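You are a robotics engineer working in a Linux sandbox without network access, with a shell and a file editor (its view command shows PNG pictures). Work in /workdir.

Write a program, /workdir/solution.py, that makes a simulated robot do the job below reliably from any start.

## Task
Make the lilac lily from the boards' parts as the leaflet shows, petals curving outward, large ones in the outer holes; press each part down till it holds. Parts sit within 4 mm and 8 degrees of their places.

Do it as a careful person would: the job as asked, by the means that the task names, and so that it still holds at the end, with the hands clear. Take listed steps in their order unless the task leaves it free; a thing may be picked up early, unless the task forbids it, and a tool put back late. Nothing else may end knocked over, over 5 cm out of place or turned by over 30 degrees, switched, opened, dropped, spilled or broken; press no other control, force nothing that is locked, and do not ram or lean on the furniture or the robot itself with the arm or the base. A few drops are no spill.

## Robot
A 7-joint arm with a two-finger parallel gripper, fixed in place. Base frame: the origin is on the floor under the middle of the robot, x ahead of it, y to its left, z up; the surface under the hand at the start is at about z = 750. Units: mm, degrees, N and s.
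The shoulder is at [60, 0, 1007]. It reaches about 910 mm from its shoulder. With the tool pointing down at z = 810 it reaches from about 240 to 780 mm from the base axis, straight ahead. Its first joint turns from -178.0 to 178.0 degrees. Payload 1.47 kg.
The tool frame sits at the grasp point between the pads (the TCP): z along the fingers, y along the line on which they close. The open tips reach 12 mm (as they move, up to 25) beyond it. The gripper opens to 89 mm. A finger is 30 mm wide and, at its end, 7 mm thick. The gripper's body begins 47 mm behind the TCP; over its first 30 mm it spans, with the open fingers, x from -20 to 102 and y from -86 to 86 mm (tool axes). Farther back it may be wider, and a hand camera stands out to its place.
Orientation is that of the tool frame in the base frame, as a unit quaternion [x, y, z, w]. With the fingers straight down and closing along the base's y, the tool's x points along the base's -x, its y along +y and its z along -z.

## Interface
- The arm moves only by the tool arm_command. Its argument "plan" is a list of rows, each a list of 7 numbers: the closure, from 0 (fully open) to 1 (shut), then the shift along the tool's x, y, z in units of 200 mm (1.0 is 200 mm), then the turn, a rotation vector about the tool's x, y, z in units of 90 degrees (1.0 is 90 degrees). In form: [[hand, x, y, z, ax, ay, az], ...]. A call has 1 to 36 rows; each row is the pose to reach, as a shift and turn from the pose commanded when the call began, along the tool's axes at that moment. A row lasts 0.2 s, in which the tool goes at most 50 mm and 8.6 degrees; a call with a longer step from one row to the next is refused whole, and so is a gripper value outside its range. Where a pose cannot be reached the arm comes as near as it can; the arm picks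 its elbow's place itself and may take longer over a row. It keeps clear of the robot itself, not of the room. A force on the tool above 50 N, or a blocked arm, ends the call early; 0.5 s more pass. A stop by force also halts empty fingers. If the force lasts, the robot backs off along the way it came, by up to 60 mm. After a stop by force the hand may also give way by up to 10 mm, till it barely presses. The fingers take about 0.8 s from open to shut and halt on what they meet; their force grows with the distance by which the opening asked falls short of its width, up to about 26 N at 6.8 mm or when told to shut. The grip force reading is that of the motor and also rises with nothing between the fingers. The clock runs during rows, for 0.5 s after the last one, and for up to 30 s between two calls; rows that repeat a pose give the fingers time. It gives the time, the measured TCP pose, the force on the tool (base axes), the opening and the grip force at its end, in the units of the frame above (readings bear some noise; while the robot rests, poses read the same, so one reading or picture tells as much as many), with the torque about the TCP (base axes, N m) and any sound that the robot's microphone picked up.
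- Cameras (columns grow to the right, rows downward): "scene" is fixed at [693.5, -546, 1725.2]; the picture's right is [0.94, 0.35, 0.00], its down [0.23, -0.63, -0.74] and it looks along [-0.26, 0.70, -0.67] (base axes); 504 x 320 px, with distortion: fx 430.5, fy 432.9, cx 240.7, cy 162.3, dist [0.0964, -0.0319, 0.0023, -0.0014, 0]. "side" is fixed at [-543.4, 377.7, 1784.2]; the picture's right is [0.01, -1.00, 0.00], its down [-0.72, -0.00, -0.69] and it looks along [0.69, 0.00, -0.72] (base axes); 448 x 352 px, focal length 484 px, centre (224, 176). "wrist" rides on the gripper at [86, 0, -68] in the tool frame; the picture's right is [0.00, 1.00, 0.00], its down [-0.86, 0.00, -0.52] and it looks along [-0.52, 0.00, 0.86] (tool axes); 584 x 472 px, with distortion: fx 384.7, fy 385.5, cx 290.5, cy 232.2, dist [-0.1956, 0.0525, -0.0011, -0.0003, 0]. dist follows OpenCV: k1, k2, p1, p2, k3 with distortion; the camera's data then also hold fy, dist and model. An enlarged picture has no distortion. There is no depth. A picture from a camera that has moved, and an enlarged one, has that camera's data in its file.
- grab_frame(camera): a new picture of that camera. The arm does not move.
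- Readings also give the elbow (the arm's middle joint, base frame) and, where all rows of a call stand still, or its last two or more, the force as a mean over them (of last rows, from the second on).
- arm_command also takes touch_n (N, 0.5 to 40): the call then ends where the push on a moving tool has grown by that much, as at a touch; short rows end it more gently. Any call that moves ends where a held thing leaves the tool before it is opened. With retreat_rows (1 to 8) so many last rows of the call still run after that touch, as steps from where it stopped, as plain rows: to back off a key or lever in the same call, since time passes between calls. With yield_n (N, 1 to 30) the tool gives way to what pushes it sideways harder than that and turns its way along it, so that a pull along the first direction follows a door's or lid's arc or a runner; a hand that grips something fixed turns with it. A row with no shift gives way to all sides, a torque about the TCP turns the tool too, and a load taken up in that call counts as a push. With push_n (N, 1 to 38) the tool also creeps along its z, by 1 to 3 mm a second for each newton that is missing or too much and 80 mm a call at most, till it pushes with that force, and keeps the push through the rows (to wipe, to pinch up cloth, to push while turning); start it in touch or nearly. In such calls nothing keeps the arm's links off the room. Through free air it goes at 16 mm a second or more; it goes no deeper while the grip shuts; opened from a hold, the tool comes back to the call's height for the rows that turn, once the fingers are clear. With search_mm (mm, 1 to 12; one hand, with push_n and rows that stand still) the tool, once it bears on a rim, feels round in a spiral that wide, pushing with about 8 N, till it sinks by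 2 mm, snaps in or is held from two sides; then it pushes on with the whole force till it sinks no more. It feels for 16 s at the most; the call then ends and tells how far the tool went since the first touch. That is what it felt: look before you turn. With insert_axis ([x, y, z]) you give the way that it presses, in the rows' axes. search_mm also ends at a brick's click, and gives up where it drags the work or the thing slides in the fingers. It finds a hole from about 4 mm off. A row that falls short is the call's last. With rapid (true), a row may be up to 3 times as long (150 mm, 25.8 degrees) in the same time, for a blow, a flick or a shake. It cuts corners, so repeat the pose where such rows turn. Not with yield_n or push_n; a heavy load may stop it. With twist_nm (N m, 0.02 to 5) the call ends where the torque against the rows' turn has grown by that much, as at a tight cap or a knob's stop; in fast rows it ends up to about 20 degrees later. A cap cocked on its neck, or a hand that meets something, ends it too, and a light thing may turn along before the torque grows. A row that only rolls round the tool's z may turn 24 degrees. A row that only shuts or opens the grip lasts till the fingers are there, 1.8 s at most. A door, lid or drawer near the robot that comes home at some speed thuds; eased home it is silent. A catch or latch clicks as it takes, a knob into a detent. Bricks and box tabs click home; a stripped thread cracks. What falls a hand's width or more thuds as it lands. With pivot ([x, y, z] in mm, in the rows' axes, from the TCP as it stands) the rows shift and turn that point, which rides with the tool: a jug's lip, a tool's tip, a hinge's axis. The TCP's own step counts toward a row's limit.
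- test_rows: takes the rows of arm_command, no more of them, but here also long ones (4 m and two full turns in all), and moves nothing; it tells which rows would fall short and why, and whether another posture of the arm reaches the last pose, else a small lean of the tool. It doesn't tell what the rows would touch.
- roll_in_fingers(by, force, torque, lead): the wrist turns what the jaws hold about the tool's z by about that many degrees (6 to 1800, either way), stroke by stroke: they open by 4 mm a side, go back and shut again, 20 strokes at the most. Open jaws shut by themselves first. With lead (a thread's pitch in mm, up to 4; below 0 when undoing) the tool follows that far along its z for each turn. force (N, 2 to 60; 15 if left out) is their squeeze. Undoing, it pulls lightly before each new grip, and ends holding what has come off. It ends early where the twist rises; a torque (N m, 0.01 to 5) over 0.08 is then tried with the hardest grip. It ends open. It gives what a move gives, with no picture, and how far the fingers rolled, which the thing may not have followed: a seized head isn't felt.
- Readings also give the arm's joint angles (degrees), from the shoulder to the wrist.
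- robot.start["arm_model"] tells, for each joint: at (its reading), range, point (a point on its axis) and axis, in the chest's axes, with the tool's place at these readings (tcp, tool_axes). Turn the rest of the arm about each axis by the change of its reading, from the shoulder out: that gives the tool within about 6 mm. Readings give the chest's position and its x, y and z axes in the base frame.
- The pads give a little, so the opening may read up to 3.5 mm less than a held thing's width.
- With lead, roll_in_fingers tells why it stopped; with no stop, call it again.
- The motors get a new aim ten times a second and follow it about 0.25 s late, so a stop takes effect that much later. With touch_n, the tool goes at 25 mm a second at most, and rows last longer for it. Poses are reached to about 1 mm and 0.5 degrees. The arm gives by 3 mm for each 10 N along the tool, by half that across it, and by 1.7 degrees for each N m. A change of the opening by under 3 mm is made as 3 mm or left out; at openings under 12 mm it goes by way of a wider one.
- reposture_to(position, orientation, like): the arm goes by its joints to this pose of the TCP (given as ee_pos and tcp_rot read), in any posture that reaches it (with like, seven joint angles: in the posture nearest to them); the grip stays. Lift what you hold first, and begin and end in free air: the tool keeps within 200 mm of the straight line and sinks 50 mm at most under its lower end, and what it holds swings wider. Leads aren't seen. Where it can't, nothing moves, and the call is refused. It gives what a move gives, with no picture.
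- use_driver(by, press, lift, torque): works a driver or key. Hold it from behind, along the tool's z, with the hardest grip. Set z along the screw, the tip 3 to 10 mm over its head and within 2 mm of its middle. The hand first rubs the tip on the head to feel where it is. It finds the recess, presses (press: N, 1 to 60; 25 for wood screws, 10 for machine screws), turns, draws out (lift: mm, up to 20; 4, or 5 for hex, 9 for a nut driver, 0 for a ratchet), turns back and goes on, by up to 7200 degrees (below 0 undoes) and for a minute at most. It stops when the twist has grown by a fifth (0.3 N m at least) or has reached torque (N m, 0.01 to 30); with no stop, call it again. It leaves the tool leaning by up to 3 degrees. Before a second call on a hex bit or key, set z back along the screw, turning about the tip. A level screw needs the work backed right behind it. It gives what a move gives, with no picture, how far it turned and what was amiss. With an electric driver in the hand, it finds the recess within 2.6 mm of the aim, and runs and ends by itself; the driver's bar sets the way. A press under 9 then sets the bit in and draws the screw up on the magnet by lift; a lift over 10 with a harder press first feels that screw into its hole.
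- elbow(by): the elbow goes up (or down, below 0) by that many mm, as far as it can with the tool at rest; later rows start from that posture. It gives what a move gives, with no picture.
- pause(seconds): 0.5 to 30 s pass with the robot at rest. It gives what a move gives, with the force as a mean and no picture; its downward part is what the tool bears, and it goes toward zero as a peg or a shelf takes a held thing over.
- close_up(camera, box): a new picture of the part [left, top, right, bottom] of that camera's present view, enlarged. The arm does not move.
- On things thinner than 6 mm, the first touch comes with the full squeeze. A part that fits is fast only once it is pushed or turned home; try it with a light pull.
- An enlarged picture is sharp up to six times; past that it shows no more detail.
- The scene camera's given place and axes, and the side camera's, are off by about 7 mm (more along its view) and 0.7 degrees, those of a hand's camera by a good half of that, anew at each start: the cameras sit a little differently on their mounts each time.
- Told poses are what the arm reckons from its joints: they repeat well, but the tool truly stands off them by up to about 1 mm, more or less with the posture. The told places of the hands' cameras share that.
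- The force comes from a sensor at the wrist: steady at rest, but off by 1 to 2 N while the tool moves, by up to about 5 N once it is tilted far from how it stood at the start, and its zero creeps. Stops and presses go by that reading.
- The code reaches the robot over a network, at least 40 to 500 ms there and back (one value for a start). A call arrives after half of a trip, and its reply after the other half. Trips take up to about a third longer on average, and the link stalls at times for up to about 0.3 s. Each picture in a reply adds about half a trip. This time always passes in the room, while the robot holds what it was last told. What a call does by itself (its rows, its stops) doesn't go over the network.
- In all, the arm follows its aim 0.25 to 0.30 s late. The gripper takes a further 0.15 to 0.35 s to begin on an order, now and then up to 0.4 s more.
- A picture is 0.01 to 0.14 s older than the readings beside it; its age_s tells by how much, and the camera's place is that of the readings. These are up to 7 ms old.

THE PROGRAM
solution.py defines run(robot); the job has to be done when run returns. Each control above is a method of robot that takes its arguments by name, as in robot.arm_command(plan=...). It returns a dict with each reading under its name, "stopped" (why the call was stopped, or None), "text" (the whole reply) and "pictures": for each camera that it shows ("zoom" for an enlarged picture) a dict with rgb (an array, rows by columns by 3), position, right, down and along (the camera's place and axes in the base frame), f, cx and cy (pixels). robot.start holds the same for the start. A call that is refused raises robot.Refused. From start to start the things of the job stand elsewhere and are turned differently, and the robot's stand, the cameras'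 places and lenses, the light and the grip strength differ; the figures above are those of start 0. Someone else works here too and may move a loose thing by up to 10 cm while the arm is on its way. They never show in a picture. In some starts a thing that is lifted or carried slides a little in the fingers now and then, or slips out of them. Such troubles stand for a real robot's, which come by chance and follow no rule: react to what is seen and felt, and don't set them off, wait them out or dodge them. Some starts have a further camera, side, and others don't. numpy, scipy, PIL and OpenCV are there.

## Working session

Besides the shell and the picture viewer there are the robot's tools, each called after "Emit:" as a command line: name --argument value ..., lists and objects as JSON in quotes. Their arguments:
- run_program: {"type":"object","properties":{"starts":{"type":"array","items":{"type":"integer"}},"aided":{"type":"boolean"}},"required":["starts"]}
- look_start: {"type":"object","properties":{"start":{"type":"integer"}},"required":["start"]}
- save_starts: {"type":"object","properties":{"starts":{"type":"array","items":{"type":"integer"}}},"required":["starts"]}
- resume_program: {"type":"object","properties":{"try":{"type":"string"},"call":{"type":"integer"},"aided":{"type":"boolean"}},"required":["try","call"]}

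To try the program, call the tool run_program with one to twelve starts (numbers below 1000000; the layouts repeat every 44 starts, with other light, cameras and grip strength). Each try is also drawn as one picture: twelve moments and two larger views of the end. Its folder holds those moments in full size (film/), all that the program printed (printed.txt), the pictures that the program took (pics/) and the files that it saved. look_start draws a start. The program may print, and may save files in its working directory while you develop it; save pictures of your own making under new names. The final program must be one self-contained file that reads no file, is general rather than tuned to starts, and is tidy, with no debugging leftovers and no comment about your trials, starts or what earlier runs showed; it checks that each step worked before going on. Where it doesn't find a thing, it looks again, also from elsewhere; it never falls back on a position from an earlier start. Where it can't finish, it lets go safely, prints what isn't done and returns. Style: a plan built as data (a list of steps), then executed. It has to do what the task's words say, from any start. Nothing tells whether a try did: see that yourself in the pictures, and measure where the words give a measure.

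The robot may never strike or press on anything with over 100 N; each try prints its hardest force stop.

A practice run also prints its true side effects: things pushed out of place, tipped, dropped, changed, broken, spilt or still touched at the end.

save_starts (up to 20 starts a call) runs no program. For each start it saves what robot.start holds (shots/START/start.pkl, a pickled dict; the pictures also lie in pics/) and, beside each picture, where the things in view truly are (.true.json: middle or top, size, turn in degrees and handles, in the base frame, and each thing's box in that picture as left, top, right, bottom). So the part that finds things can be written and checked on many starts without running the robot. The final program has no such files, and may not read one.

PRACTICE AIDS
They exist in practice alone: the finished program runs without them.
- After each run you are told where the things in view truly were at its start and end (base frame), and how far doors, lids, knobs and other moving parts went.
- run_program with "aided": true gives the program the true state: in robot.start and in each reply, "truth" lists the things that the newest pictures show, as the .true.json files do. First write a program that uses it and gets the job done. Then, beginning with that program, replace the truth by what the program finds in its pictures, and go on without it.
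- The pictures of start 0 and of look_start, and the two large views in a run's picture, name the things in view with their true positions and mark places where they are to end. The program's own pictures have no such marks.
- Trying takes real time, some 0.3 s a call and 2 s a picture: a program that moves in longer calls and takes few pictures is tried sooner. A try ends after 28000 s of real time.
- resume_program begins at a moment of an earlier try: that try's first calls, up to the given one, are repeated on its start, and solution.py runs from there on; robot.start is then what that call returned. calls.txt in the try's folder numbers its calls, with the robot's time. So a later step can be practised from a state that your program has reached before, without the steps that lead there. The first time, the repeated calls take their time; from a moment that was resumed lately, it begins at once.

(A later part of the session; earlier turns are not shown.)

Emit:
run_program --starts '[795446,5001,5008,5022]' --aided true

```text
start 795446: the program ran to its end; ended at 1429 s after 982 calls; force stops 0; side effects: none; picture: runs/051_start795446/film.png
truly, at the start (base frame, mm): iron stem holder middle [484.0, 394.0, 775.0], turned -148.0 degrees; green leaf pair middle [487.0, 141.0, 762.0], turned -24.0 degrees; large lily petal middle [195.0, 636.0, 757.0], turned 111.0 degrees; large lily petal middle [106.0, 452.0, 761.0], turned -166.0 degrees; large lily petal middle [358.0, 498.0, 757.0], turned 85.0 degrees; small lily petal middle [242.0, 535.0, 760.0], turned -156.0 degrees; small lily petal middle [320.0, 359.0, 753.0], turned 4.0 degrees; small lily petal middle [185.0, 438.0, 767.0], turned 123.0 degrees; taped lily stem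 middle [580.0, 294.0, 828.0], turned -31.0 degrees; green lily calyx middle [684.0, 205.0, 777.0], turned 64.0 degrees; white lily stamen bunch middle [676.0, 150.0, 811.0], turned -31.0 degrees; petal board middle [208.0, 477.0, 763.0], turned -45.0 degrees
truly, at the end (base frame, mm): iron stem holder middle [484.0, 394.0, 775.0], turned -148.0 degrees; green leaf pair middle [484.0, 394.0, 857.0], turned -29.0 degrees; large lily petal middle [508.0, 437.0, 955.0], turned -29.0 degrees; large lily petal middle [509.0, 352.0, 955.0], turned -150.0 degrees; large lily petal middle [436.0, 393.0, 955.0], turned 91.0 degrees; small lily petal middle [471.0, 370.0, 961.0], turned 151.0 degrees; small lily petal middle [471.0, 417.0, 961.0], turned 30.0 degrees; small lily petal middle [512.0, 395.0, 961.0], turned -88.0 degrees; taped lily stem middle [484.0, 394.0, 840.0], turned -30.0 degrees; green lily calyx middle [484.0, 394.0, 915.0], turned 91.0 degrees; white lily stamen bunch middle [484.0, 394.0, 970.0], turned -2.0 degrees; lily leaflet middle [564.0, 614.0, 926.0], turned -43.0 degrees; petal board middle [214.0, 481.0, 763.0], turned -45.0 degrees
99 164s calyx: it was not where it had been seen
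113 184s calyx: it was not where it had been seen
128 206s calyx: it was not where it had been seen
143 228s calyx: it was not where it had been seen
158 250s calyx: it was not where it had been seen
175 275s calyx: it was not where it had been seen
190 297s calyx: it was not where it had been seen
206 322s calyx: it was not where it had been seen
221 343s calyx: it was not where it had been seen
236 366s calyx: it was not where it had been seen
251 388s calyx: it was not where it had been seen
266 410s calyx: it was not where it had been seen
281 432s calyx: it was not where it had been seen
296 453s calyx: it was not where it had been seen
311 477s calyx: it was not where it had been seen
326 499s calyx: it was not where it had been seen
341 521s calyx: it was not where it had been seen
356 543s calyx: it was not where it had been seen
371 565s calyx: it was not where it had been seen
661 1002s small petal: the arm was stopped on its way
685 1034s small petal: it is not in the fingers
867 1276s small petal: it was not where it had been seen
979 1429s The lily is complete.

start 5001: the program ran to its end; ended at 1470 s after 925 calls; force stops 0; side effects: none; picture: runs/051_start5001/film.png
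truly, at the start (base frame, mm): iron stem holder middle [428.0, 377.0, 775.0], turned -39.0 degrees; green leaf pair middle [624.0, 149.0, 762.0], turned 104.0 degrees; large lily petal middle [21.0, 445.0, 755.0], turned 4.0 degrees; large lily petal middle [197.0, 455.0, 796.0], turned -50.0 degrees; large lily petal middle [300.0, 365.0, 757.0], turned -29.0 degrees; small lily petal middle [194.0, 525.0, 757.0], turned 133.0 degrees; small lily petal middle [131.0, 572.0, 753.0], turned -83.0 degrees; small lily petal middle [69.0, 385.0, 757.0], turned 12.0 degrees; taped lily stem middle [438.0, 208.0, 828.0], turned -41.0 degrees; green lily calyx middle [544.0, 272.0, 769.0], turned 109.0 degrees; white lily stamen bunch middle [508.0, 50.0, 811.0], turned -41.0 degrees; stem board middle [481.0, 126.0, 768.0], turned -41.0 degrees
truly, at the end (base frame, mm): iron stem holder middle [428.0, 377.0, 775.0], turned -39.0 degrees; green leaf pair middle [428.0, 377.0, 857.0], turned 152.0 degrees; large lily petal middle [451.0, 420.0, 955.0], turned -28.0 degrees; large lily petal middle [196.0, 452.0, 794.0], turned -48.0 degrees; large lily petal middle [379.0, 376.0, 955.0], turned 91.0 degrees; small lily petal middle [190.0, 519.0, 757.0], turned 138.0 degrees; small lily petal middle [128.0, 567.0, 753.0], turned -83.0 degrees; small lily petal middle [65.0, 374.0, 755.0], turned 11.0 degrees; taped lily stem middle [428.0, 377.0, 840.0], turned -43.0 degrees; green lily calyx middle [428.0, 377.0, 915.0], turned 91.0 degrees; white lily stamen bunch middle [508.0, 50.0, 811.0], turned -41.0 degrees; petal board middle [159.0, 418.0, 763.0], turned -48.0 degrees; lily leaflet middle [529.0, 587.0, 926.0], turned -46.0 degrees
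87 153s stem: it did not find the hole
199 305s large petal: it did not find the hole
349 515s large petal: it was not where it had been seen
377 554s large petal: its seat has been moved
384 559s large petal: its seat has been moved
395 570s large petal: its seat has been moved
568 826s large petal: it was not where it had been seen
588 866s large petal: it was not where it had been seen
602 890s large petal: it was not where it had been seen
622 934s large petal: it was not where it had been seen
636 959s large petal: it was not where it had been seen
651 983s large petal: it was not where it had been seen
666 1008s large petal: it was not where it had been seen
681 1033s large petal: it was not where it had been seen
695 1058s large petal: it was not where it had been seen
710 1084s large petal: it was not where it had been seen
724 1108s large petal: it was not where it had been seen
744 1155s large petal: it was not where it had been seen
758 1178s large petal: it was not where it had been seen
778 1220s large petal: it was not where it had been seen
792 1244s large petal: it was not where it had been seen
807 1270s large petal: it was not where it had been seen
821 1293s large petal: it was not where it had been seen
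836 1317s large petal: it was not where it had been seen
851 1342s large petal: it was not where it had been seen
865 1365s large petal: it was not where it had been seen
880 1390s large petal: it was not where it had been seen
894 1414s large petal: it was not where it had been seen
909 1438s large petal: it was not where it had been seen
924 1464s large petal: it was not where it had been seen
924 1464s the large petal could not be put in its place
925 1470s Not done: large petal, small petal, small petal, small petal, stamen bunch

start 5008: the program ran to its end; ended at 801 s after 630 calls; force stops 0; side effects: none; picture: runs/051_start5008/film.png
truly, at the start (base frame, mm): iron stem holder middle [539.0, -149.0, 775.0], turned -128.0 degrees; green leaf pair middle [457.0, -445.0, 770.0], turned -93.0 degrees; large lily petal middle [428.0, 275.0, 757.0], turned 125.0 degrees; large lily petal middle [559.0, 47.0, 757.0], turned 15.0 degrees; large lily petal middle [429.0, 0.0, 760.0], turned 2.0 degrees; small lily petal middle [314.0, 48.0, 758.0], turned 162.0 degrees; small lily petal middle [306.0, 227.0, 753.0], turned 81.0 degrees; small lily petal middle [300.0, -79.0, 753.0], turned -36.0 degrees; taped lily stem middle [468.0, -308.0, 828.0], turned -87.0 degrees; green lily calyx middle [356.0, -573.0, 769.0], turned -68.0 degrees; white lily stamen bunch middle [403.0, -468.0, 811.0], turned -87.0 degrees; petal board middle [385.0, 90.0, 763.0], turned -90.0 degrees; lily leaflet middle [787.0, -41.0, 926.0], turned -89.0 degrees
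truly, at the end (base frame, mm): iron stem holder middle [539.0, -149.0, 775.0], turned -128.0 degrees; green leaf pair middle [539.0, -148.0, 857.0], turned -19.0 degrees; large lily petal middle [587.0, -140.0, 955.0], turned -80.0 degrees; large lily petal middle [507.0, -112.0, 955.0], turned 42.0 degrees; large lily petal middle [523.0, -195.0, 955.0], turned 160.0 degrees; small lily petal middle [512.0, -154.0, 961.0], turned 101.0 degrees; small lily petal middle [548.0, -123.0, 961.0], turned -20.0 degrees; small lily petal middle [557.0, -169.0, 961.0], turned -138.0 degrees; taped lily stem middle [539.0, -149.0, 840.0], turned -76.0 degrees; green lily calyx middle [539.0, -149.0, 915.0], turned -79.0 degrees; white lily stamen bunch middle [539.0, -149.0, 970.0], turned -80.0 degrees; lily leaflet middle [787.0, -41.0, 926.0], turned -89.0 degrees; petal board middle [386.0, 89.0, 763.0], turned -89.0 degrees
truly, parts that move: glue gun trigger turns from 0 (shut) to 22 (open) degrees: -0 at the start, -0 to -0 on the way, -0 at the end
629 801s The lily is complete.

start 5022: the program ran to its end; ended at 1448 s after 977 calls; force stops 0; side effects: none; picture: runs/051_start5022/film.png
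truly, at the start (base frame, mm): iron stem holder middle [546.0, 281.0, 775.0], turned 89.0 degrees; green leaf pair middle [631.0, 55.0, 770.0], turned -121.0 degrees; large lily petal middle [172.0, 468.0, 759.0], turned 38.0 degrees; large lily petal middle [298.0, 202.0, 777.0], turned -14.0 degrees; large lily petal middle [361.0, 365.0, 755.0], turned -159.0 degrees; small lily petal middle [160.0, 290.0, 753.0], turned 57.0 degrees; small lily petal middle [324.0, 300.0, 757.0], turned 173.0 degrees; small lily petal middle [95.0, 412.0, 755.0], turned -23.0 degrees; taped lily stem middle [563.0, 110.0, 828.0], turned -41.0 degrees; green lily calyx middle [667.0, -129.0, 769.0], turned -81.0 degrees; white lily stamen bunch middle [633.0, -48.0, 811.0], turned -41.0 degrees; stem board middle [606.0, 28.0, 768.0], turned -41.0 degrees
truly, at the end (base frame, mm): iron stem holder middle [546.0, 282.0, 775.0], turned 89.0 degrees; green leaf pair middle [546.0, 282.0, 857.0], turned -127.0 degrees; large lily petal middle [540.0, 233.0, 955.0], turned 172.0 degrees; large lily petal middle [591.0, 301.0, 955.0], turned -66.0 degrees; large lily petal middle [507.0, 310.0, 955.0], turned 54.0 degrees; small lily petal middle [521.0, 271.0, 961.0], turned 113.0 degrees; small lily petal middle [549.0, 309.0, 961.0], turned -5.0 degrees; small lily petal middle [568.0, 265.0, 961.0], turned -129.0 degrees; taped lily stem middle [546.0, 282.0, 840.0], turned -34.0 degrees; green lily calyx middle [546.0, 282.0, 915.0], turned -66.0 degrees; white lily stamen bunch middle [546.0, 282.0, 970.0], turned -72.0 degrees; lily leaflet middle [611.0, 530.0, 926.0], turned -47.0 degrees; petal board middle [227.0, 363.0, 763.0], turned -45.0 degrees
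185 281s large petal: it did not find the hole
200 312s large petal: it did not find the hole
215 346s large petal: it did not find the hole
304 467s large petal: it was not where it had been seen
373 570s large petal: it did not snap in
653 979s small petal: it has turned in the fingers
808 1202s small petal: it is not in the fingers
832 1242s small petal: it is not in the fingers
977 1448s The lily is complete.
```

```bash
cd /workdir; python tools/lg.py 051_start795446 0 30 | grep -v recognise | cut -c1-220 | tail -22; python tools/lg.py 051_start795446 84 116 v | grep -v recognise | cut -c1-220
```

```text
29 fit turn_to_holes 0.43 [0.2 -0.5 -0.5 0 0 -0] calyx err[3 -7.3 15] tilt 136/0 yaw -21/64
29 fit turn_to_holes 0.34 [1 -0.8 0.6 0 0 -0] calyx err[3.8 -7.6 16.2] tilt 136/0 yaw -21/64
29 fit turn_to_holes 0.41 [-0.9 0 0.2 0 0 0] calyx err[2 -6.7 15.8] tilt 136/0 yaw -21/64
29 fit turn_to_holes 0.41 [-0.2 -0.8 0.7 0 0 -0] calyx err[-5.9 0.4 14.8] tilt 133/0 yaw 100/64
29 fit turn_to_holes 0.59 [1.1 -0.5 -0.1 0 -0.1 0] calyx err[-4.6 0.8 13.9] tilt 133/0 yaw 100/64
29 fit turn_to_holes 0.55 [-0.2 0.6 -0.1 0 0 0] calyx err[-5.8 1.8 13.9] tilt 133/0 yaw 100/64
29 fit turn_to_holes 0.47 [-0.1 0.1 0 0 0 0] calyx err[-5.7 1.3 14] tilt 133/0 yaw 100/64
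29 fit turn_to_holes 0.40 [-0.3 -0.8 0.8 0 0 0] calyx err[7 -2.3 2.5] tilt 48/0 yaw 98/64
29 fit turn_to_holes 0.42 [1.3 -0.3 -0.2 0 0 0] calyx err[8.6 -1.8 1.4] tilt 48/0 yaw 97/64
29 fit turn_to_holes 0.38 [0.2 0.3 -0.1 0 0 0] calyx err[7.5 -1.1 1.5] tilt 48/0 yaw 97/64
29 fit turn_to_holes 0.40 [-0.4 0.1 0 0.1 0 0] calyx err[6.9 -1.4 1.7] tilt 48/0 yaw 98/64
29 fit turn_to_holes 0.45 [0 0.2 0.1 0 0 0] calyx err[-3.1 6.9 7.1] tilt 79/0 yaw -125/64
29 fit turn_to_holes 0.20 [0.4 -1 0 0 0 0] calyx err[-2.7 5.7 7] tilt 79/0 yaw -125/64
29 fit turn_to_holes 0.59 [1 -1.2 -0.4 0 0 0] calyx err[-2.1 5.6 6.6] tilt 79/0 yaw -125/64
29 fit turn_to_holes 0.31 [-1.2 0.2 -0.2 0 0 -0] calyx err[-4.4 6.9 6.8] tilt 79/0 yaw -125/64
29 fit turn_to_holes 0.59 [0.1 0.1 -0.2 0 0 -0] calyx err[5.1 -7.3 10.1] tilt 103/0 yaw -118/64
29 fit turn_to_holes 0.23 [0 -0.4 0.2 0 0 0] calyx err[5 -7.8 10.4] tilt 103/0 yaw -118/64
29 fit turn_to_holes 0.45 [1 -0.7 0.4 0 0 0] calyx err[6 -8.1 10.6] tilt 103/0 yaw -118/64
29 fit turn_to_holes 0.43 [-0.4 0.1 0 0 0 -0] calyx err[4.6 -7.3 10.2] tilt 103/0 yaw -118/64
29 < align_cameras [array([-0.3, -0.7, 1.1, -0.6, 0 , -0]), array([5.7, 5 , 8.5, 0.6, 0.2, 0.4])] cpu 1.9
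29 < take_stock [array([-0.3, -0.7, 1.1, -0.6, 0 , -0]), array([5.7, 5 , 8.5, 0.6, 0.2, 0.4])]
29 < choose_pick stem@[582 294 757] cost 10/0 up [2.8 1.9 99] hold [0 0 134] z [0 0 -100] w 5.8 open 20 tilt 2
85 fit confirm 0.80 [0.1 -0.2 0 0 0 0] stem@[484.4 394.2 769.9] err[0.4 0.2 -0.1] tilt 0/0 yaw -28/-30
85 fit inspect 0.89 leaf pair@[483.9 395 845.2] err[-0.1 0.9 0.3] tilt 1/0 yaw 152/-29
85 < inspect False [0.8 -0.5 0.3 -0.5 -0.1 -0.1] up [0.2 -0.9 100]
85 < carry_out ======== leaf pair None cpu 1.7
85 < choose_pick calyx@[666 198 803] err[-4.5 -1.7 13] tilt 133/0 yaw -16/64 cost 61/0 up [64 -33 -68] hold [4.9 -8.4 18] z [-35 61 70] w 45 open 54 tilt 24 cpu 1.9
86 . swing [28.8 20.5 -1.4 83.1 -26.2 57.6 -2] dq 74 dt 5.5 off 1
87 . swing [28.9 38.7 -1.3 82.8 -26.8 58 -1.5] dq 18 dt 1.4 off 1
89 fit pick_up 0.36 [-0.3 0.2 0.1 -0.3 -1 -0.9] calyx@[665.9 199 803] err[-4.9 -1.4 13.2] tilt 132/0 yaw -17/64
89 > look_again (array([683.2, 204.7, 786.4]),)
90 . swing [28.9 31.6 -1.3 83 -26.9 57.8 -1.5] dq 7 dt 2.1 off 0
91 . swing [16.4 55.6 -4 37.7 3.7 87.5 43.9] dq 46 dt 1.9 off 1
93 . swing [19.1 51.3 -0.8 45 0.4 84.3 -11.5] dq 56 dt 2.7 off 2
94 . swing [23.2 46.1 -1.3 54.4 0.1 79.9 -67.7] dq 56 dt 2 off 1
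96 . swing [23 30.4 -0.9 81.8 -3.4 62.1 -110.8] dq 43 dt 2.4 off 1
97 . swing [22.6 14.8 -0.6 108.9 -6.7 44.4 -153.8] dq 43 dt 1.8 off 1
99 < find_again stem board@[637.2 221.2 750.1] err[1.2 1.2 0.1] tilt 0/0 yaw -31/-31
99 fit turn_to_holes 0.25 [-0.5 -0.8 0.8 0 0 0] calyx@[665.5 198.9 804.1] err[-5.5 -2 13.9] tilt 134/0 yaw -14/64
99 fit turn_to_holes 0.39 [0.4 0.5 1.1 0 0.1 -0] calyx@[666.4 200.3 804.3] err[-4.6 -0.7 14.1] tilt 134/0 yaw -14/64
99 fit turn_to_holes 0.72 [-1.1 0.2 0.9 0 0 0] calyx@[664.9 199.9 804.1] err[-6.1 -1 13.9] tilt 134/0 yaw -14/64
99 fit turn_to_holes 0.75 [0.2 -0.4 0.5 0 0 -0] calyx@[666.1 199.4 803.8] err[-4.8 -1.5 13.6] tilt 134/0 yaw -14/64
99 fit find_parts 0.52 calyx@[665.9 199.8 803.3] err[-5 -1.2 13.1] tilt 134/0 yaw -14/64
99 < look_again calyx@[665.9 199.8 803.3] err[-5 -1.2 13.1] tilt 134/0 yaw -14/64
99 PRINT calyx: it was not where it had been seen
99 < choose_pick calyx@[665 199 803] err[-5 -1.2 13] tilt 134/0 yaw -14/64 cost 66/0 up [66 -28 -69] hold [4.9 -8.4 18] z [-35 61 70] w 45 open 54 tilt 26 cpu 1.7
100 . swing [25.8 23.3 -1.6 99.5 -13.9 49.6 -102.6] dq 51 dt 4.8 off 0
101 . swing [27.7 32.1 -1.2 89.6 -21.3 55.6 -51.2] dq 51 dt 2 off 0
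102 . swing [31.1 40.5 -2.4 80.3 -28.3 60.9 0.2] dq 51 dt 1.9 off 0
104 fit pick_up 0.35 [-0.1 0.1 0.1 0.3 -2.7 -1.1] calyx@[664.9 200.1 802.6] err[-5.3 -1 13] tilt 131/0 yaw -17/64
104 > look_again (array([682.7, 205 , 786.3]),)
105 . swing [19.7 59.3 5.2 31 -5.1 90.5 -37.7] dq 48 dt 2.9 off 2
107 . swing [16.6 51.6 2.6 44.4 -2 84.6 18.2] dq 56 dt 2.7 off 1
108 . swing [13.2 43.9 0.9 57.9 0.2 78.4 74.2] dq 56 dt 2 off 1
110 . swing [16.4 28.8 -1.8 84.3 3.5 60.6 117.7] dq 44 dt 2.4 off 1
111 . swing [19.8 14.1 -4.4 109.9 5.9 43.7 161.8] dq 44 dt 1.8 off 2
113 < find_again stem board@[637.2 221.2 750.1] err[1.2 1.2 0.1] tilt 0/0 yaw -31/-31
113 fit turn_to_holes 0.20 [0.3 0.6 1.1 0 0 0] calyx@[665.6 198.8 803.4] err[-4.7 -1.8 14] tilt 131/0 yaw -19/64
113 fit turn_to_holes 0.37 [0.1 0.2 0.4 0 0 0] calyx@[665.5 198.4 802.8] err[-4.8 -2.2 13.4] tilt 131/0 yaw -19/64
113 fit turn_to_holes 0.65 [-0.8 -1 1 0 0 -0] calyx@[664.6 197.2 803.4] err[-5.7 -3.4 14] tilt 131/0 yaw -19/64
113 fit turn_to_holes 0.69 [-0.3 -0.1 0 0 0 0] calyx@[665.1 198.1 802.4] err[-5.2 -2.5 13] tilt 131/0 yaw -19/64
113 fit find_parts 0.48 calyx@[665.4 198.2 802.4] err[-4.9 -2.4 13] tilt 131/0 yaw -19/64
113 < look_again calyx@[665.4 198.2 802.4] err[-4.9 -2.4 13] tilt 131/0 yaw -19/64
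113 PRINT calyx: it was not where it had been seen
113 < choose_pick calyx@[665 198 802] err[-4.9 -2.4 13] tilt 131/0 yaw -19/64 cost 63/0 up [68 -33 -65] hold [4.9 -8.4 18] z [-35 61 70] w 45 open 54 tilt 25 cpu 1.7
114 . swing [22.4 19.5 -2.6 101.7 -6.3 47.9 109.4] dq 53 dt 4.8 off 0
115 . swing [24.5 24.9 -0.3 93.7 -18.9 52 57.1] dq 53 dt 2 off 1
116 . swing [28.3 30.4 0 85.4 -30.3 56.5 4.1] dq 53 dt 2 off 0
```

```bash
cd /workdir; python tools/lg.py 051_start5001 0 30 | grep -v recognise | cut -c1-220 | tail -16; grep align_cameras runs/051*/log.txt | cut -c1-200; python tools/lg.py 051_start5001 760 795 v | grep -v recognise | cut -c1-220
```

```text
27 fit turn_to_holes 0.59 [-0.3 -0.3 -1.1 0 0 0] calyx err[-4.2 -4.6 13.6] tilt 136/0 yaw 180/109
27 fit turn_to_holes 0.52 [0 0.4 -0.4 0 0 0] calyx err[-3.9 -3.9 14.3] tilt 136/0 yaw 180/109
27 fit turn_to_holes 0.43 [1.1 1.2 -0.3 0 0 -0] calyx err[3.2 4.9 0.6] tilt 31/0 yaw -165/109
27 fit turn_to_holes 0.61 [-0.7 -0.4 -2.1 -0.1 0 0] calyx err[1.4 3.2 -1.1] tilt 31/0 yaw -165/109
27 fit turn_to_holes 0.44 [0.3 0.6 -0.5 0 0 -0] calyx err[2.4 4.3 0.5] tilt 31/0 yaw -165/109
27 fit turn_to_holes 0.25 [-0.3 0.2 -1.1 0 0 0] calyx err[1.8 3.8 -0.2] tilt 31/0 yaw -165/109
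27 fit turn_to_holes 0.46 [0.7 -0.2 -0.2 0 0 0] calyx err[4.3 -3.1 5.1] tilt 52/0 yaw -54/109
27 fit turn_to_holes 0.42 [-0.3 0.2 -0.1 0 0 -0] calyx err[3.3 -2.8 5.2] tilt 52/0 yaw -54/109
27 fit turn_to_holes 0.25 [0.2 0.8 0.7 0 0 -0] calyx err[3.7 -2.1 6] tilt 52/0 yaw -54/109
27 fit turn_to_holes 0.32 [0 0 -0.9 0 0 0] calyx err[3.6 -3 4.4] tilt 52/0 yaw -54/109
27 fit turn_to_holes 0.46 [0.6 0.3 -0.1 0 0 0] calyx err[-5.4 4.5 15.5] tilt 133/0 yaw -63/109
27 fit turn_to_holes 0.67 [-0.2 -0.4 -1.1 -0.1 0 -0] calyx err[-6.2 3.8 14.6] tilt 133/0 yaw -63/109
27 fit turn_to_holes 0.20 [-0.6 -0.1 -0.1 0 0 0] calyx err[-6.7 4.1 15.5] tilt 133/0 yaw -63/109
27 fit turn_to_holes 0.34 [0.1 0.7 -0.4 0 0 -0] calyx err[-6 4.9 15.2] tilt 133/0 yaw -63/109
27 < align_cameras [array([0.8, -3.2, -5 , -0.2, -0.4, -0.2]), array([3.5, 10.8, -11.3, -0.4, 0.2, 0.1])] cpu 1.7
27 < take_stock [array([0.8, -3.2, -5 , -0.2, -0.4, -0.2]), array([3.5, 10.8, -11.3, -0.4, 0.2, 0.1])]
runs/051_start5001/log.txt:  27   33.6 < align_cameras [array([ 0.8, -3.2, -5. , -0.2, -0.4, -0.2]), array([  3.5,  10.8, -11.3,  -0.4,   0.2,   0.1])] cpu 1.7
runs/051_start5001/log.txt: 170  261.7 < align_cameras [array([ 1.1, -2.5, -4.9, -0.2, -0.5, -0.1]), array([  2.1,  11.2, -10. ,  -0.4,   0.2,   0.1])] cpu 1.8
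runs/051_start5008/log.txt:  31   36.7 < align_cameras [array([-0.9, -1.7,  0.8, -0. , -0.1,  0.5]), array([-0.6,  2.1, -0. ,  0.4,  0.8,  0.1])] cpu 1.8
runs/051_start5008/log.txt: 147  187.3 < align_cameras [array([-1.1, -1.4,  0.8,  0. , -0.1,  0.5]), array([0.7, 1.4, 0. , 0.4, 0.8, 0.1])] cpu 2.2
runs/051_start5022/log.txt:  27   35.1 < align_cameras [array([ 1.9,  1.1, -0.8, -0.1,  0. ,  0.2]), array([  4.1,  -6.8, -11.3,   0. ,   0.4,   0. ])] cpu 2.1
runs/051_start5022/log.txt: 159  239.1 < align_cameras [array([ 1.8,  1.5, -0.7, -0.1,  0. ,  0.2]), array([ 3. , -5.1, -9.3,  0.1,  0.4,  0. ])] cpu 2.2
runs/051_start795446/log.txt:  29   38.0 < align_cameras [array([-0.3, -0.7,  1.1, -0.6, -0. , -0. ]), array([5.7, 5. , 8.5, 0.6, 0.2, 0.4])] cpu 1.9
runs/051_start795446/log.txt: 452  692.0 < align_cameras [array([ 0. ,  0.1,  1. , -0.6, -0. ,  0. ]), array([7. , 4.3, 8.7, 0.5, 0.2, 0.5])] cpu 2.2
761 . swing [61.4 8.8 11.4 103.6 -1.7 68.6 13.3] dq 51 dt 2.5 off 2
762 . swing [68.3 11.9 13.5 99.7 -3.4 69.5 -37.2] dq 51 dt 2 off 6
764 . swing [87.8 -20.9 4.7 140.9 -12 54.5 -111.2] dq 73 dt 2.8 off 4
766 < find_again board@[158.4 418.4 750] err[-0.6 0.4 -0] tilt 0/0 yaw -48/-48
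766 fit find_parts 0.74 small@[81.6 561.5 751.7] err[0.1 -0.4 1.1] tilt 71/72 yaw -81/-83
766 fit find_parts 0.82 small@[225.8 550.1 753.9] err[-0.2 1.5 1.7] tilt 72/72 yaw 137/138
766 < look_again small@[81.6 561.5 751.7] err[0.1 -0.4 1.1] tilt 71/72 yaw -81/-83
766 < choose_pick large@[169 428 759] err[0.1 0.7 0.2] tilt 7/7 yaw -45/-48 cost 16/0 up [-2.4 -11 99] hold [0 28 76] z [0 0 -100] w 37 open 51 tilt 7 cpu 10
767 . swing [65 9.8 6 115.1 3.7 60.5 -155.9] dq 45 dt 11.6 off 2
769 fit pick_up 0.40 [0.6 0 -1.2 -0.7 -1.7 -1.9] large@[171.2 428 758.1] err[1.3 0.4 -1] tilt 6/7 yaw -47/-48
769 > look_again (array([191.5, 447.8, 807.5]),)
770 . swing [76 -10.2 -0.5 129.1 -0.4 60.1 -164.4] dq 20 dt 2.2 off 3
772 . swing [72.2 -1.6 4.5 119.2 -0.2 62.2 -103.2] dq 61 dt 2.7 off 6
773 . swing [72.5 7.2 5.7 109.1 -1.4 64.7 -41.2] dq 61 dt 2.1 off 9
775 . swing [60.2 5.1 12.8 111.7 -0.9 63.8 13.4] dq 55 dt 2.6 off 1
776 . swing [58.2 3.4 9.5 113.9 0.2 63.4 67.7] dq 55 dt 2 off 8
778 < find_again board@[158.4 418.4 750] err[-0.6 0.4 -0] tilt 0/0 yaw -48/-48
778 fit find_parts 0.70 small@[81.8 561.7 751.9] err[0.4 -0.3 0.4] tilt 72/72 yaw -82/-83
778 fit find_parts 0.87 small@[226.4 549.8 752.2] err[0.3 1.3 0.3] tilt 72/72 yaw 137/138
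778 fit find_parts 0.56 large@[169.4 427.9 759.5] err[0.4 0.5 -0.3] tilt 7/7 yaw -47/-48
778 < look_again small@[81.8 561.7 751.9] err[0.4 -0.3 0.4] tilt 72/72 yaw -82/-83
778 PRINT large: it was not where it had been seen
778 < choose_pick large@[169 427 759] err[0.4 0.5 -0.3] tilt 7/7 yaw -47/-48 cost 19/0 up [-1.4 -12 99] hold [0 28 76] z [0 0 -100] w 37 open 51 tilt 7
779 . swing [55 5.9 13.9 114 0.8 62.7 -5.9] dq 74 dt 7.5 off 6
780 . swing [57.3 8.5 12.8 113.7 1.6 62.4 -79.5] dq 74 dt 2.4 off 6
781 . swing [62.4 10.6 8.9 114.3 2.6 61.3 -153.5] dq 74 dt 2.4 off 4
783 fit pick_up 0.35 [0.9 -0.7 -1.6 0.8 -2.7 -0.3] large@[172.5 427.9 756.7] err[2 -0.1 -1.6] tilt 5/7 yaw -47/-48
783 > look_again (array([191.6, 447.8, 807.1]),)
784 . swing [65.7 -7.3 12.4 126 1 60.5 -132.7] dq 22 dt 2.4 off 5
786 . swing [62.4 1.3 14.6 115.8 -0.3 63 -73.1] dq 59 dt 2.6 off 6
787 . swing [69.2 9.9 6.5 105.7 -1.3 65.7 -13.9] dq 59 dt 2.1 off 2
789 . swing [61.1 4 -1.7 106.1 12.7 70.2 54.2] dq 68 dt 2.9 off 5
790 . swing [60.8 10.8 -1.1 106.3 11.9 69.9 54.7] dq 7 dt 1.2 off 5
792 < find_again board@[158.4 418.4 750] err[-0.6 0.4 -0] tilt 0/0 yaw -48/-48
792 fit find_parts 0.70 small@[81.8 561.7 751.2] err[0.4 -0.3 -0.1] tilt 72/72 yaw -82/-83
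792 fit find_parts 0.85 small@[226.2 549.6 751.7] err[0.1 1.2 0.1] tilt 71/72 yaw 137/138
792 fit find_parts 0.51 large@[169.5 428 759.4] err[0.2 0.5 -0.3] tilt 7/7 yaw -46/-48
792 < look_again small@[81.8 561.7 751.2] err[0.4 -0.3 -0.1] tilt 72/72 yaw -82/-83
792 PRINT large: it was not where it had been seen
792 < choose_pick large@[169 428 759] err[0.2 0.5 -0.3] tilt 7/7 yaw -46/-48 cost 19/0 up [-2.4 -11 99] hold [0 28 76] z [0 0 -100] w 37 open 51 tilt 7
793 . swing [57.5 -8 -1.4 98.8 -0.1 89.4 46.2] dq 19 dt 7.1 off 3
794 . swing [60.8 -2.1 0.3 104 1.4 80 -20.9] dq 67 dt 3.1 off 3
795 . swing [61.4 3.7 4.8 109.8 2.5 70.1 -88.1] dq 68 dt 2.3 off 6
```

```bash
cd /workdir; python tools/ov.py 3 1 051_start5001:768,769,777 051_start795446:88,89,92 2>&1 | tail -3; cat src/25_kinds.py
```

```text
# ---------------------------------------------------------------- the things of the job

def colour_gains(rgb):
    """What evens out a camera's brightness and colour cast, going by the dark grey table."""
    pixels = cv2.blur(rgb.astype(np.float32), (5, 5)).reshape(-1, 3)
    dark = pixels[pixels[:, 1].argsort()[len(pixels) // 20:len(pixels) // 4]]
    return np.float32([44, 44.5, 40.7]) / np.median(dark, 0)


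def lilac(view):
    r, g, b = view.channels
    return (r + b > 2.22 * g + 4) & (b > 0.93 * r)


def green(view):
    r, g, b = view.channels
    return (r + b < 1.58 * g - 2) & (r < 0.87 * g)


def wood(view):
    r, g, b = view.channels
    return (r - b > 0.34 * g + 3) & (r > 1.06 * g) & (r < 1.8 * g)


def greyness(view):
    """The brightness of pixels that have no colour, else 0."""
    r, g, b = view.channels
    return g * ((abs(r - b) < 0.29 * g) & (abs(r + b - 2 * g) < 0.2 * g))


def pale(view):
    return greyness(view) > np.clip(1.8 * np.percentile(view.channels[1], 15), 65, 110)


def white(view):
    """Slender things that are grey or white and brighter than the table around them, or lilac."""
    grey, size = greyness(view), min(250, int(50 * view.scale))
    ground = cv2.medianBlur(grey.astype(np.uint8), size | 1)
    found = ((grey > 1.3 * ground + 5) & (grey > 45) | lilac(view)).astype(np.uint8)
    brush = cv2.getStructuringElement(cv2.MORPH_ELLIPSE, (size // 17 | 3,) * 2)
    return cv2.morphologyEx(cv2.medianBlur(found, 3), cv2.MORPH_CLOSE, brush)


def ring(radius, first, height):
    return [apply(spin(2, first + yaw), [radius, 0, height]) for yaw in (0, 120, 240)]


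def board():
    return Shape().box((-120, -75, 0), (120, 75, 8), 5)


# How far a thing may be from where it is thought to be: shifts, turns, squash.
LOOSE = (15, 15, 15, 20, 20, 20, 0)
FLAT = (15, 15, 0.1, 0.05, 0.05, 10, 0)
SETTLED = (0.3, 0.3, 0.2, 0.02, 0.02, 0.5, 0)
UNTURNED = (0.3, 0.3, 0.2, 0.02, 0.02, 0, 0)
NUDGED = (1, 1, 1, 3, 3, 3, 0)
SHIFTED = (3, 3, 3, 0.5, 0.5, 0.5, 0)
GRIPPED = (1, 0.7, 2, 3, 3, 3, 0.03)
CARRIED = (1, 0.3, 2, 0.1, 3, 0.1, 0.03)

# likely: the share of its outline that has to match for a thing to count as seen.
Kind = namedtuple("Kind", "name colour shape freedom likely", defaults=[0.45])
HOLDER = Kind("holder", pale, Shape().turned([(55, 10), (55, 15), (54, 16), (13, 16), (13, 50)], 64)
              .drilled([(0, 0, 47.5)]), FLAT)
PETAL_BOARD = Kind("petal board", wood, board().box((-87, 3, 8), (87, 27, 26))
                   .box((-87, -57, 8), (87, -33, 26))
                   .drilled(list(product((-75, 0, 75), (15, -45), [24.5]))), FLAT)
STEM_BOARD = Kind("stem board", wood, board().box((-97, 23, 8), (-73, 47, 36))
                  .box((58, -52, 8), (82, -28, 26)).box((33, 36, 8), (37, 40, 24))
                  .box((-12, -37, 8), (-8, -33, 24))
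                  .drilled([(-85, 35, 34.5), (70, -40, 24.5)]), FLAT)
STEM = Kind("stem", green, Shape().turned([(3, 0), (3, 25), (3, 53), (6, 59), (6, 75), (3, 75.1),
                                           (3, 95), (3, 115), (3, 139), (2.2, 140)]), LOOSE)
LEAVES = Kind("leaf pair", green, Shape().turned([(7, 0), (7, 10), (7, 20)], 24)
              .blade(LEAF_BLADE, 90).blade(LEAF_BLADE, -90).drilled([(0, 0, 18.5)]), LOOSE)
CALYX = Kind("calyx", green, Shape().turned([(7.5, 0), (7.5, 10), (23, 18), (23, 38)], 40)
             .drilled(ring(16.5, 90, 36.5) + ring(10.5, 30, 36.5) + [(0, 0, 36.5)]), LOOSE)
LARGE = Kind("large petal", lilac, Shape().turned(PEG).blade(LARGE_BLADE), LOOSE)
SMALL = Kind("small petal", lilac, Shape().turned(PEG).blade(SMALL_BLADE), LOOSE)
STAMENS = Kind("stamen bunch", white,
               Shape().turned(PEG + [(3, 40), (3, 56), (9.5, 92), (10, 100), (8, 104)]), LOOSE, 0.3)


class Thing:
    """One thing of a kind. Between the fingers of `tool` it is squashed to `scale`."""

    def __init__(self, kind, pose, tool=np.eye(4), scale=1.0):
        self.kind, self.pose, self.tool, self.scale = kind, pose, tool, scale

    def follow(self, tool):
        self.pose, self.tool = tool @ inverse(self.tool) @ self.pose, tool

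    @property
    def squash(self):
        return self.tool @ np.diag([1, self.scale, 1, 1]) @ inverse(self.tool)

    @property
    def placing(self):
        return self.squash @ self.pose

    @property
    def foot(self):
        """The pose of its lower end, which a squash may shift and lean."""
        placing = self.placing
        return frame((aligning(self.pose[:3, 2], placing[:3, 2]) @ self.pose)[:3, :3], placing[:3, 3])

    @property
    def middle(self):
        return apply(self.pose, self.kind.shape.middle)

    @property
    def skin(self):
        return apply(self.placing, self.kind.shape.skin)
```

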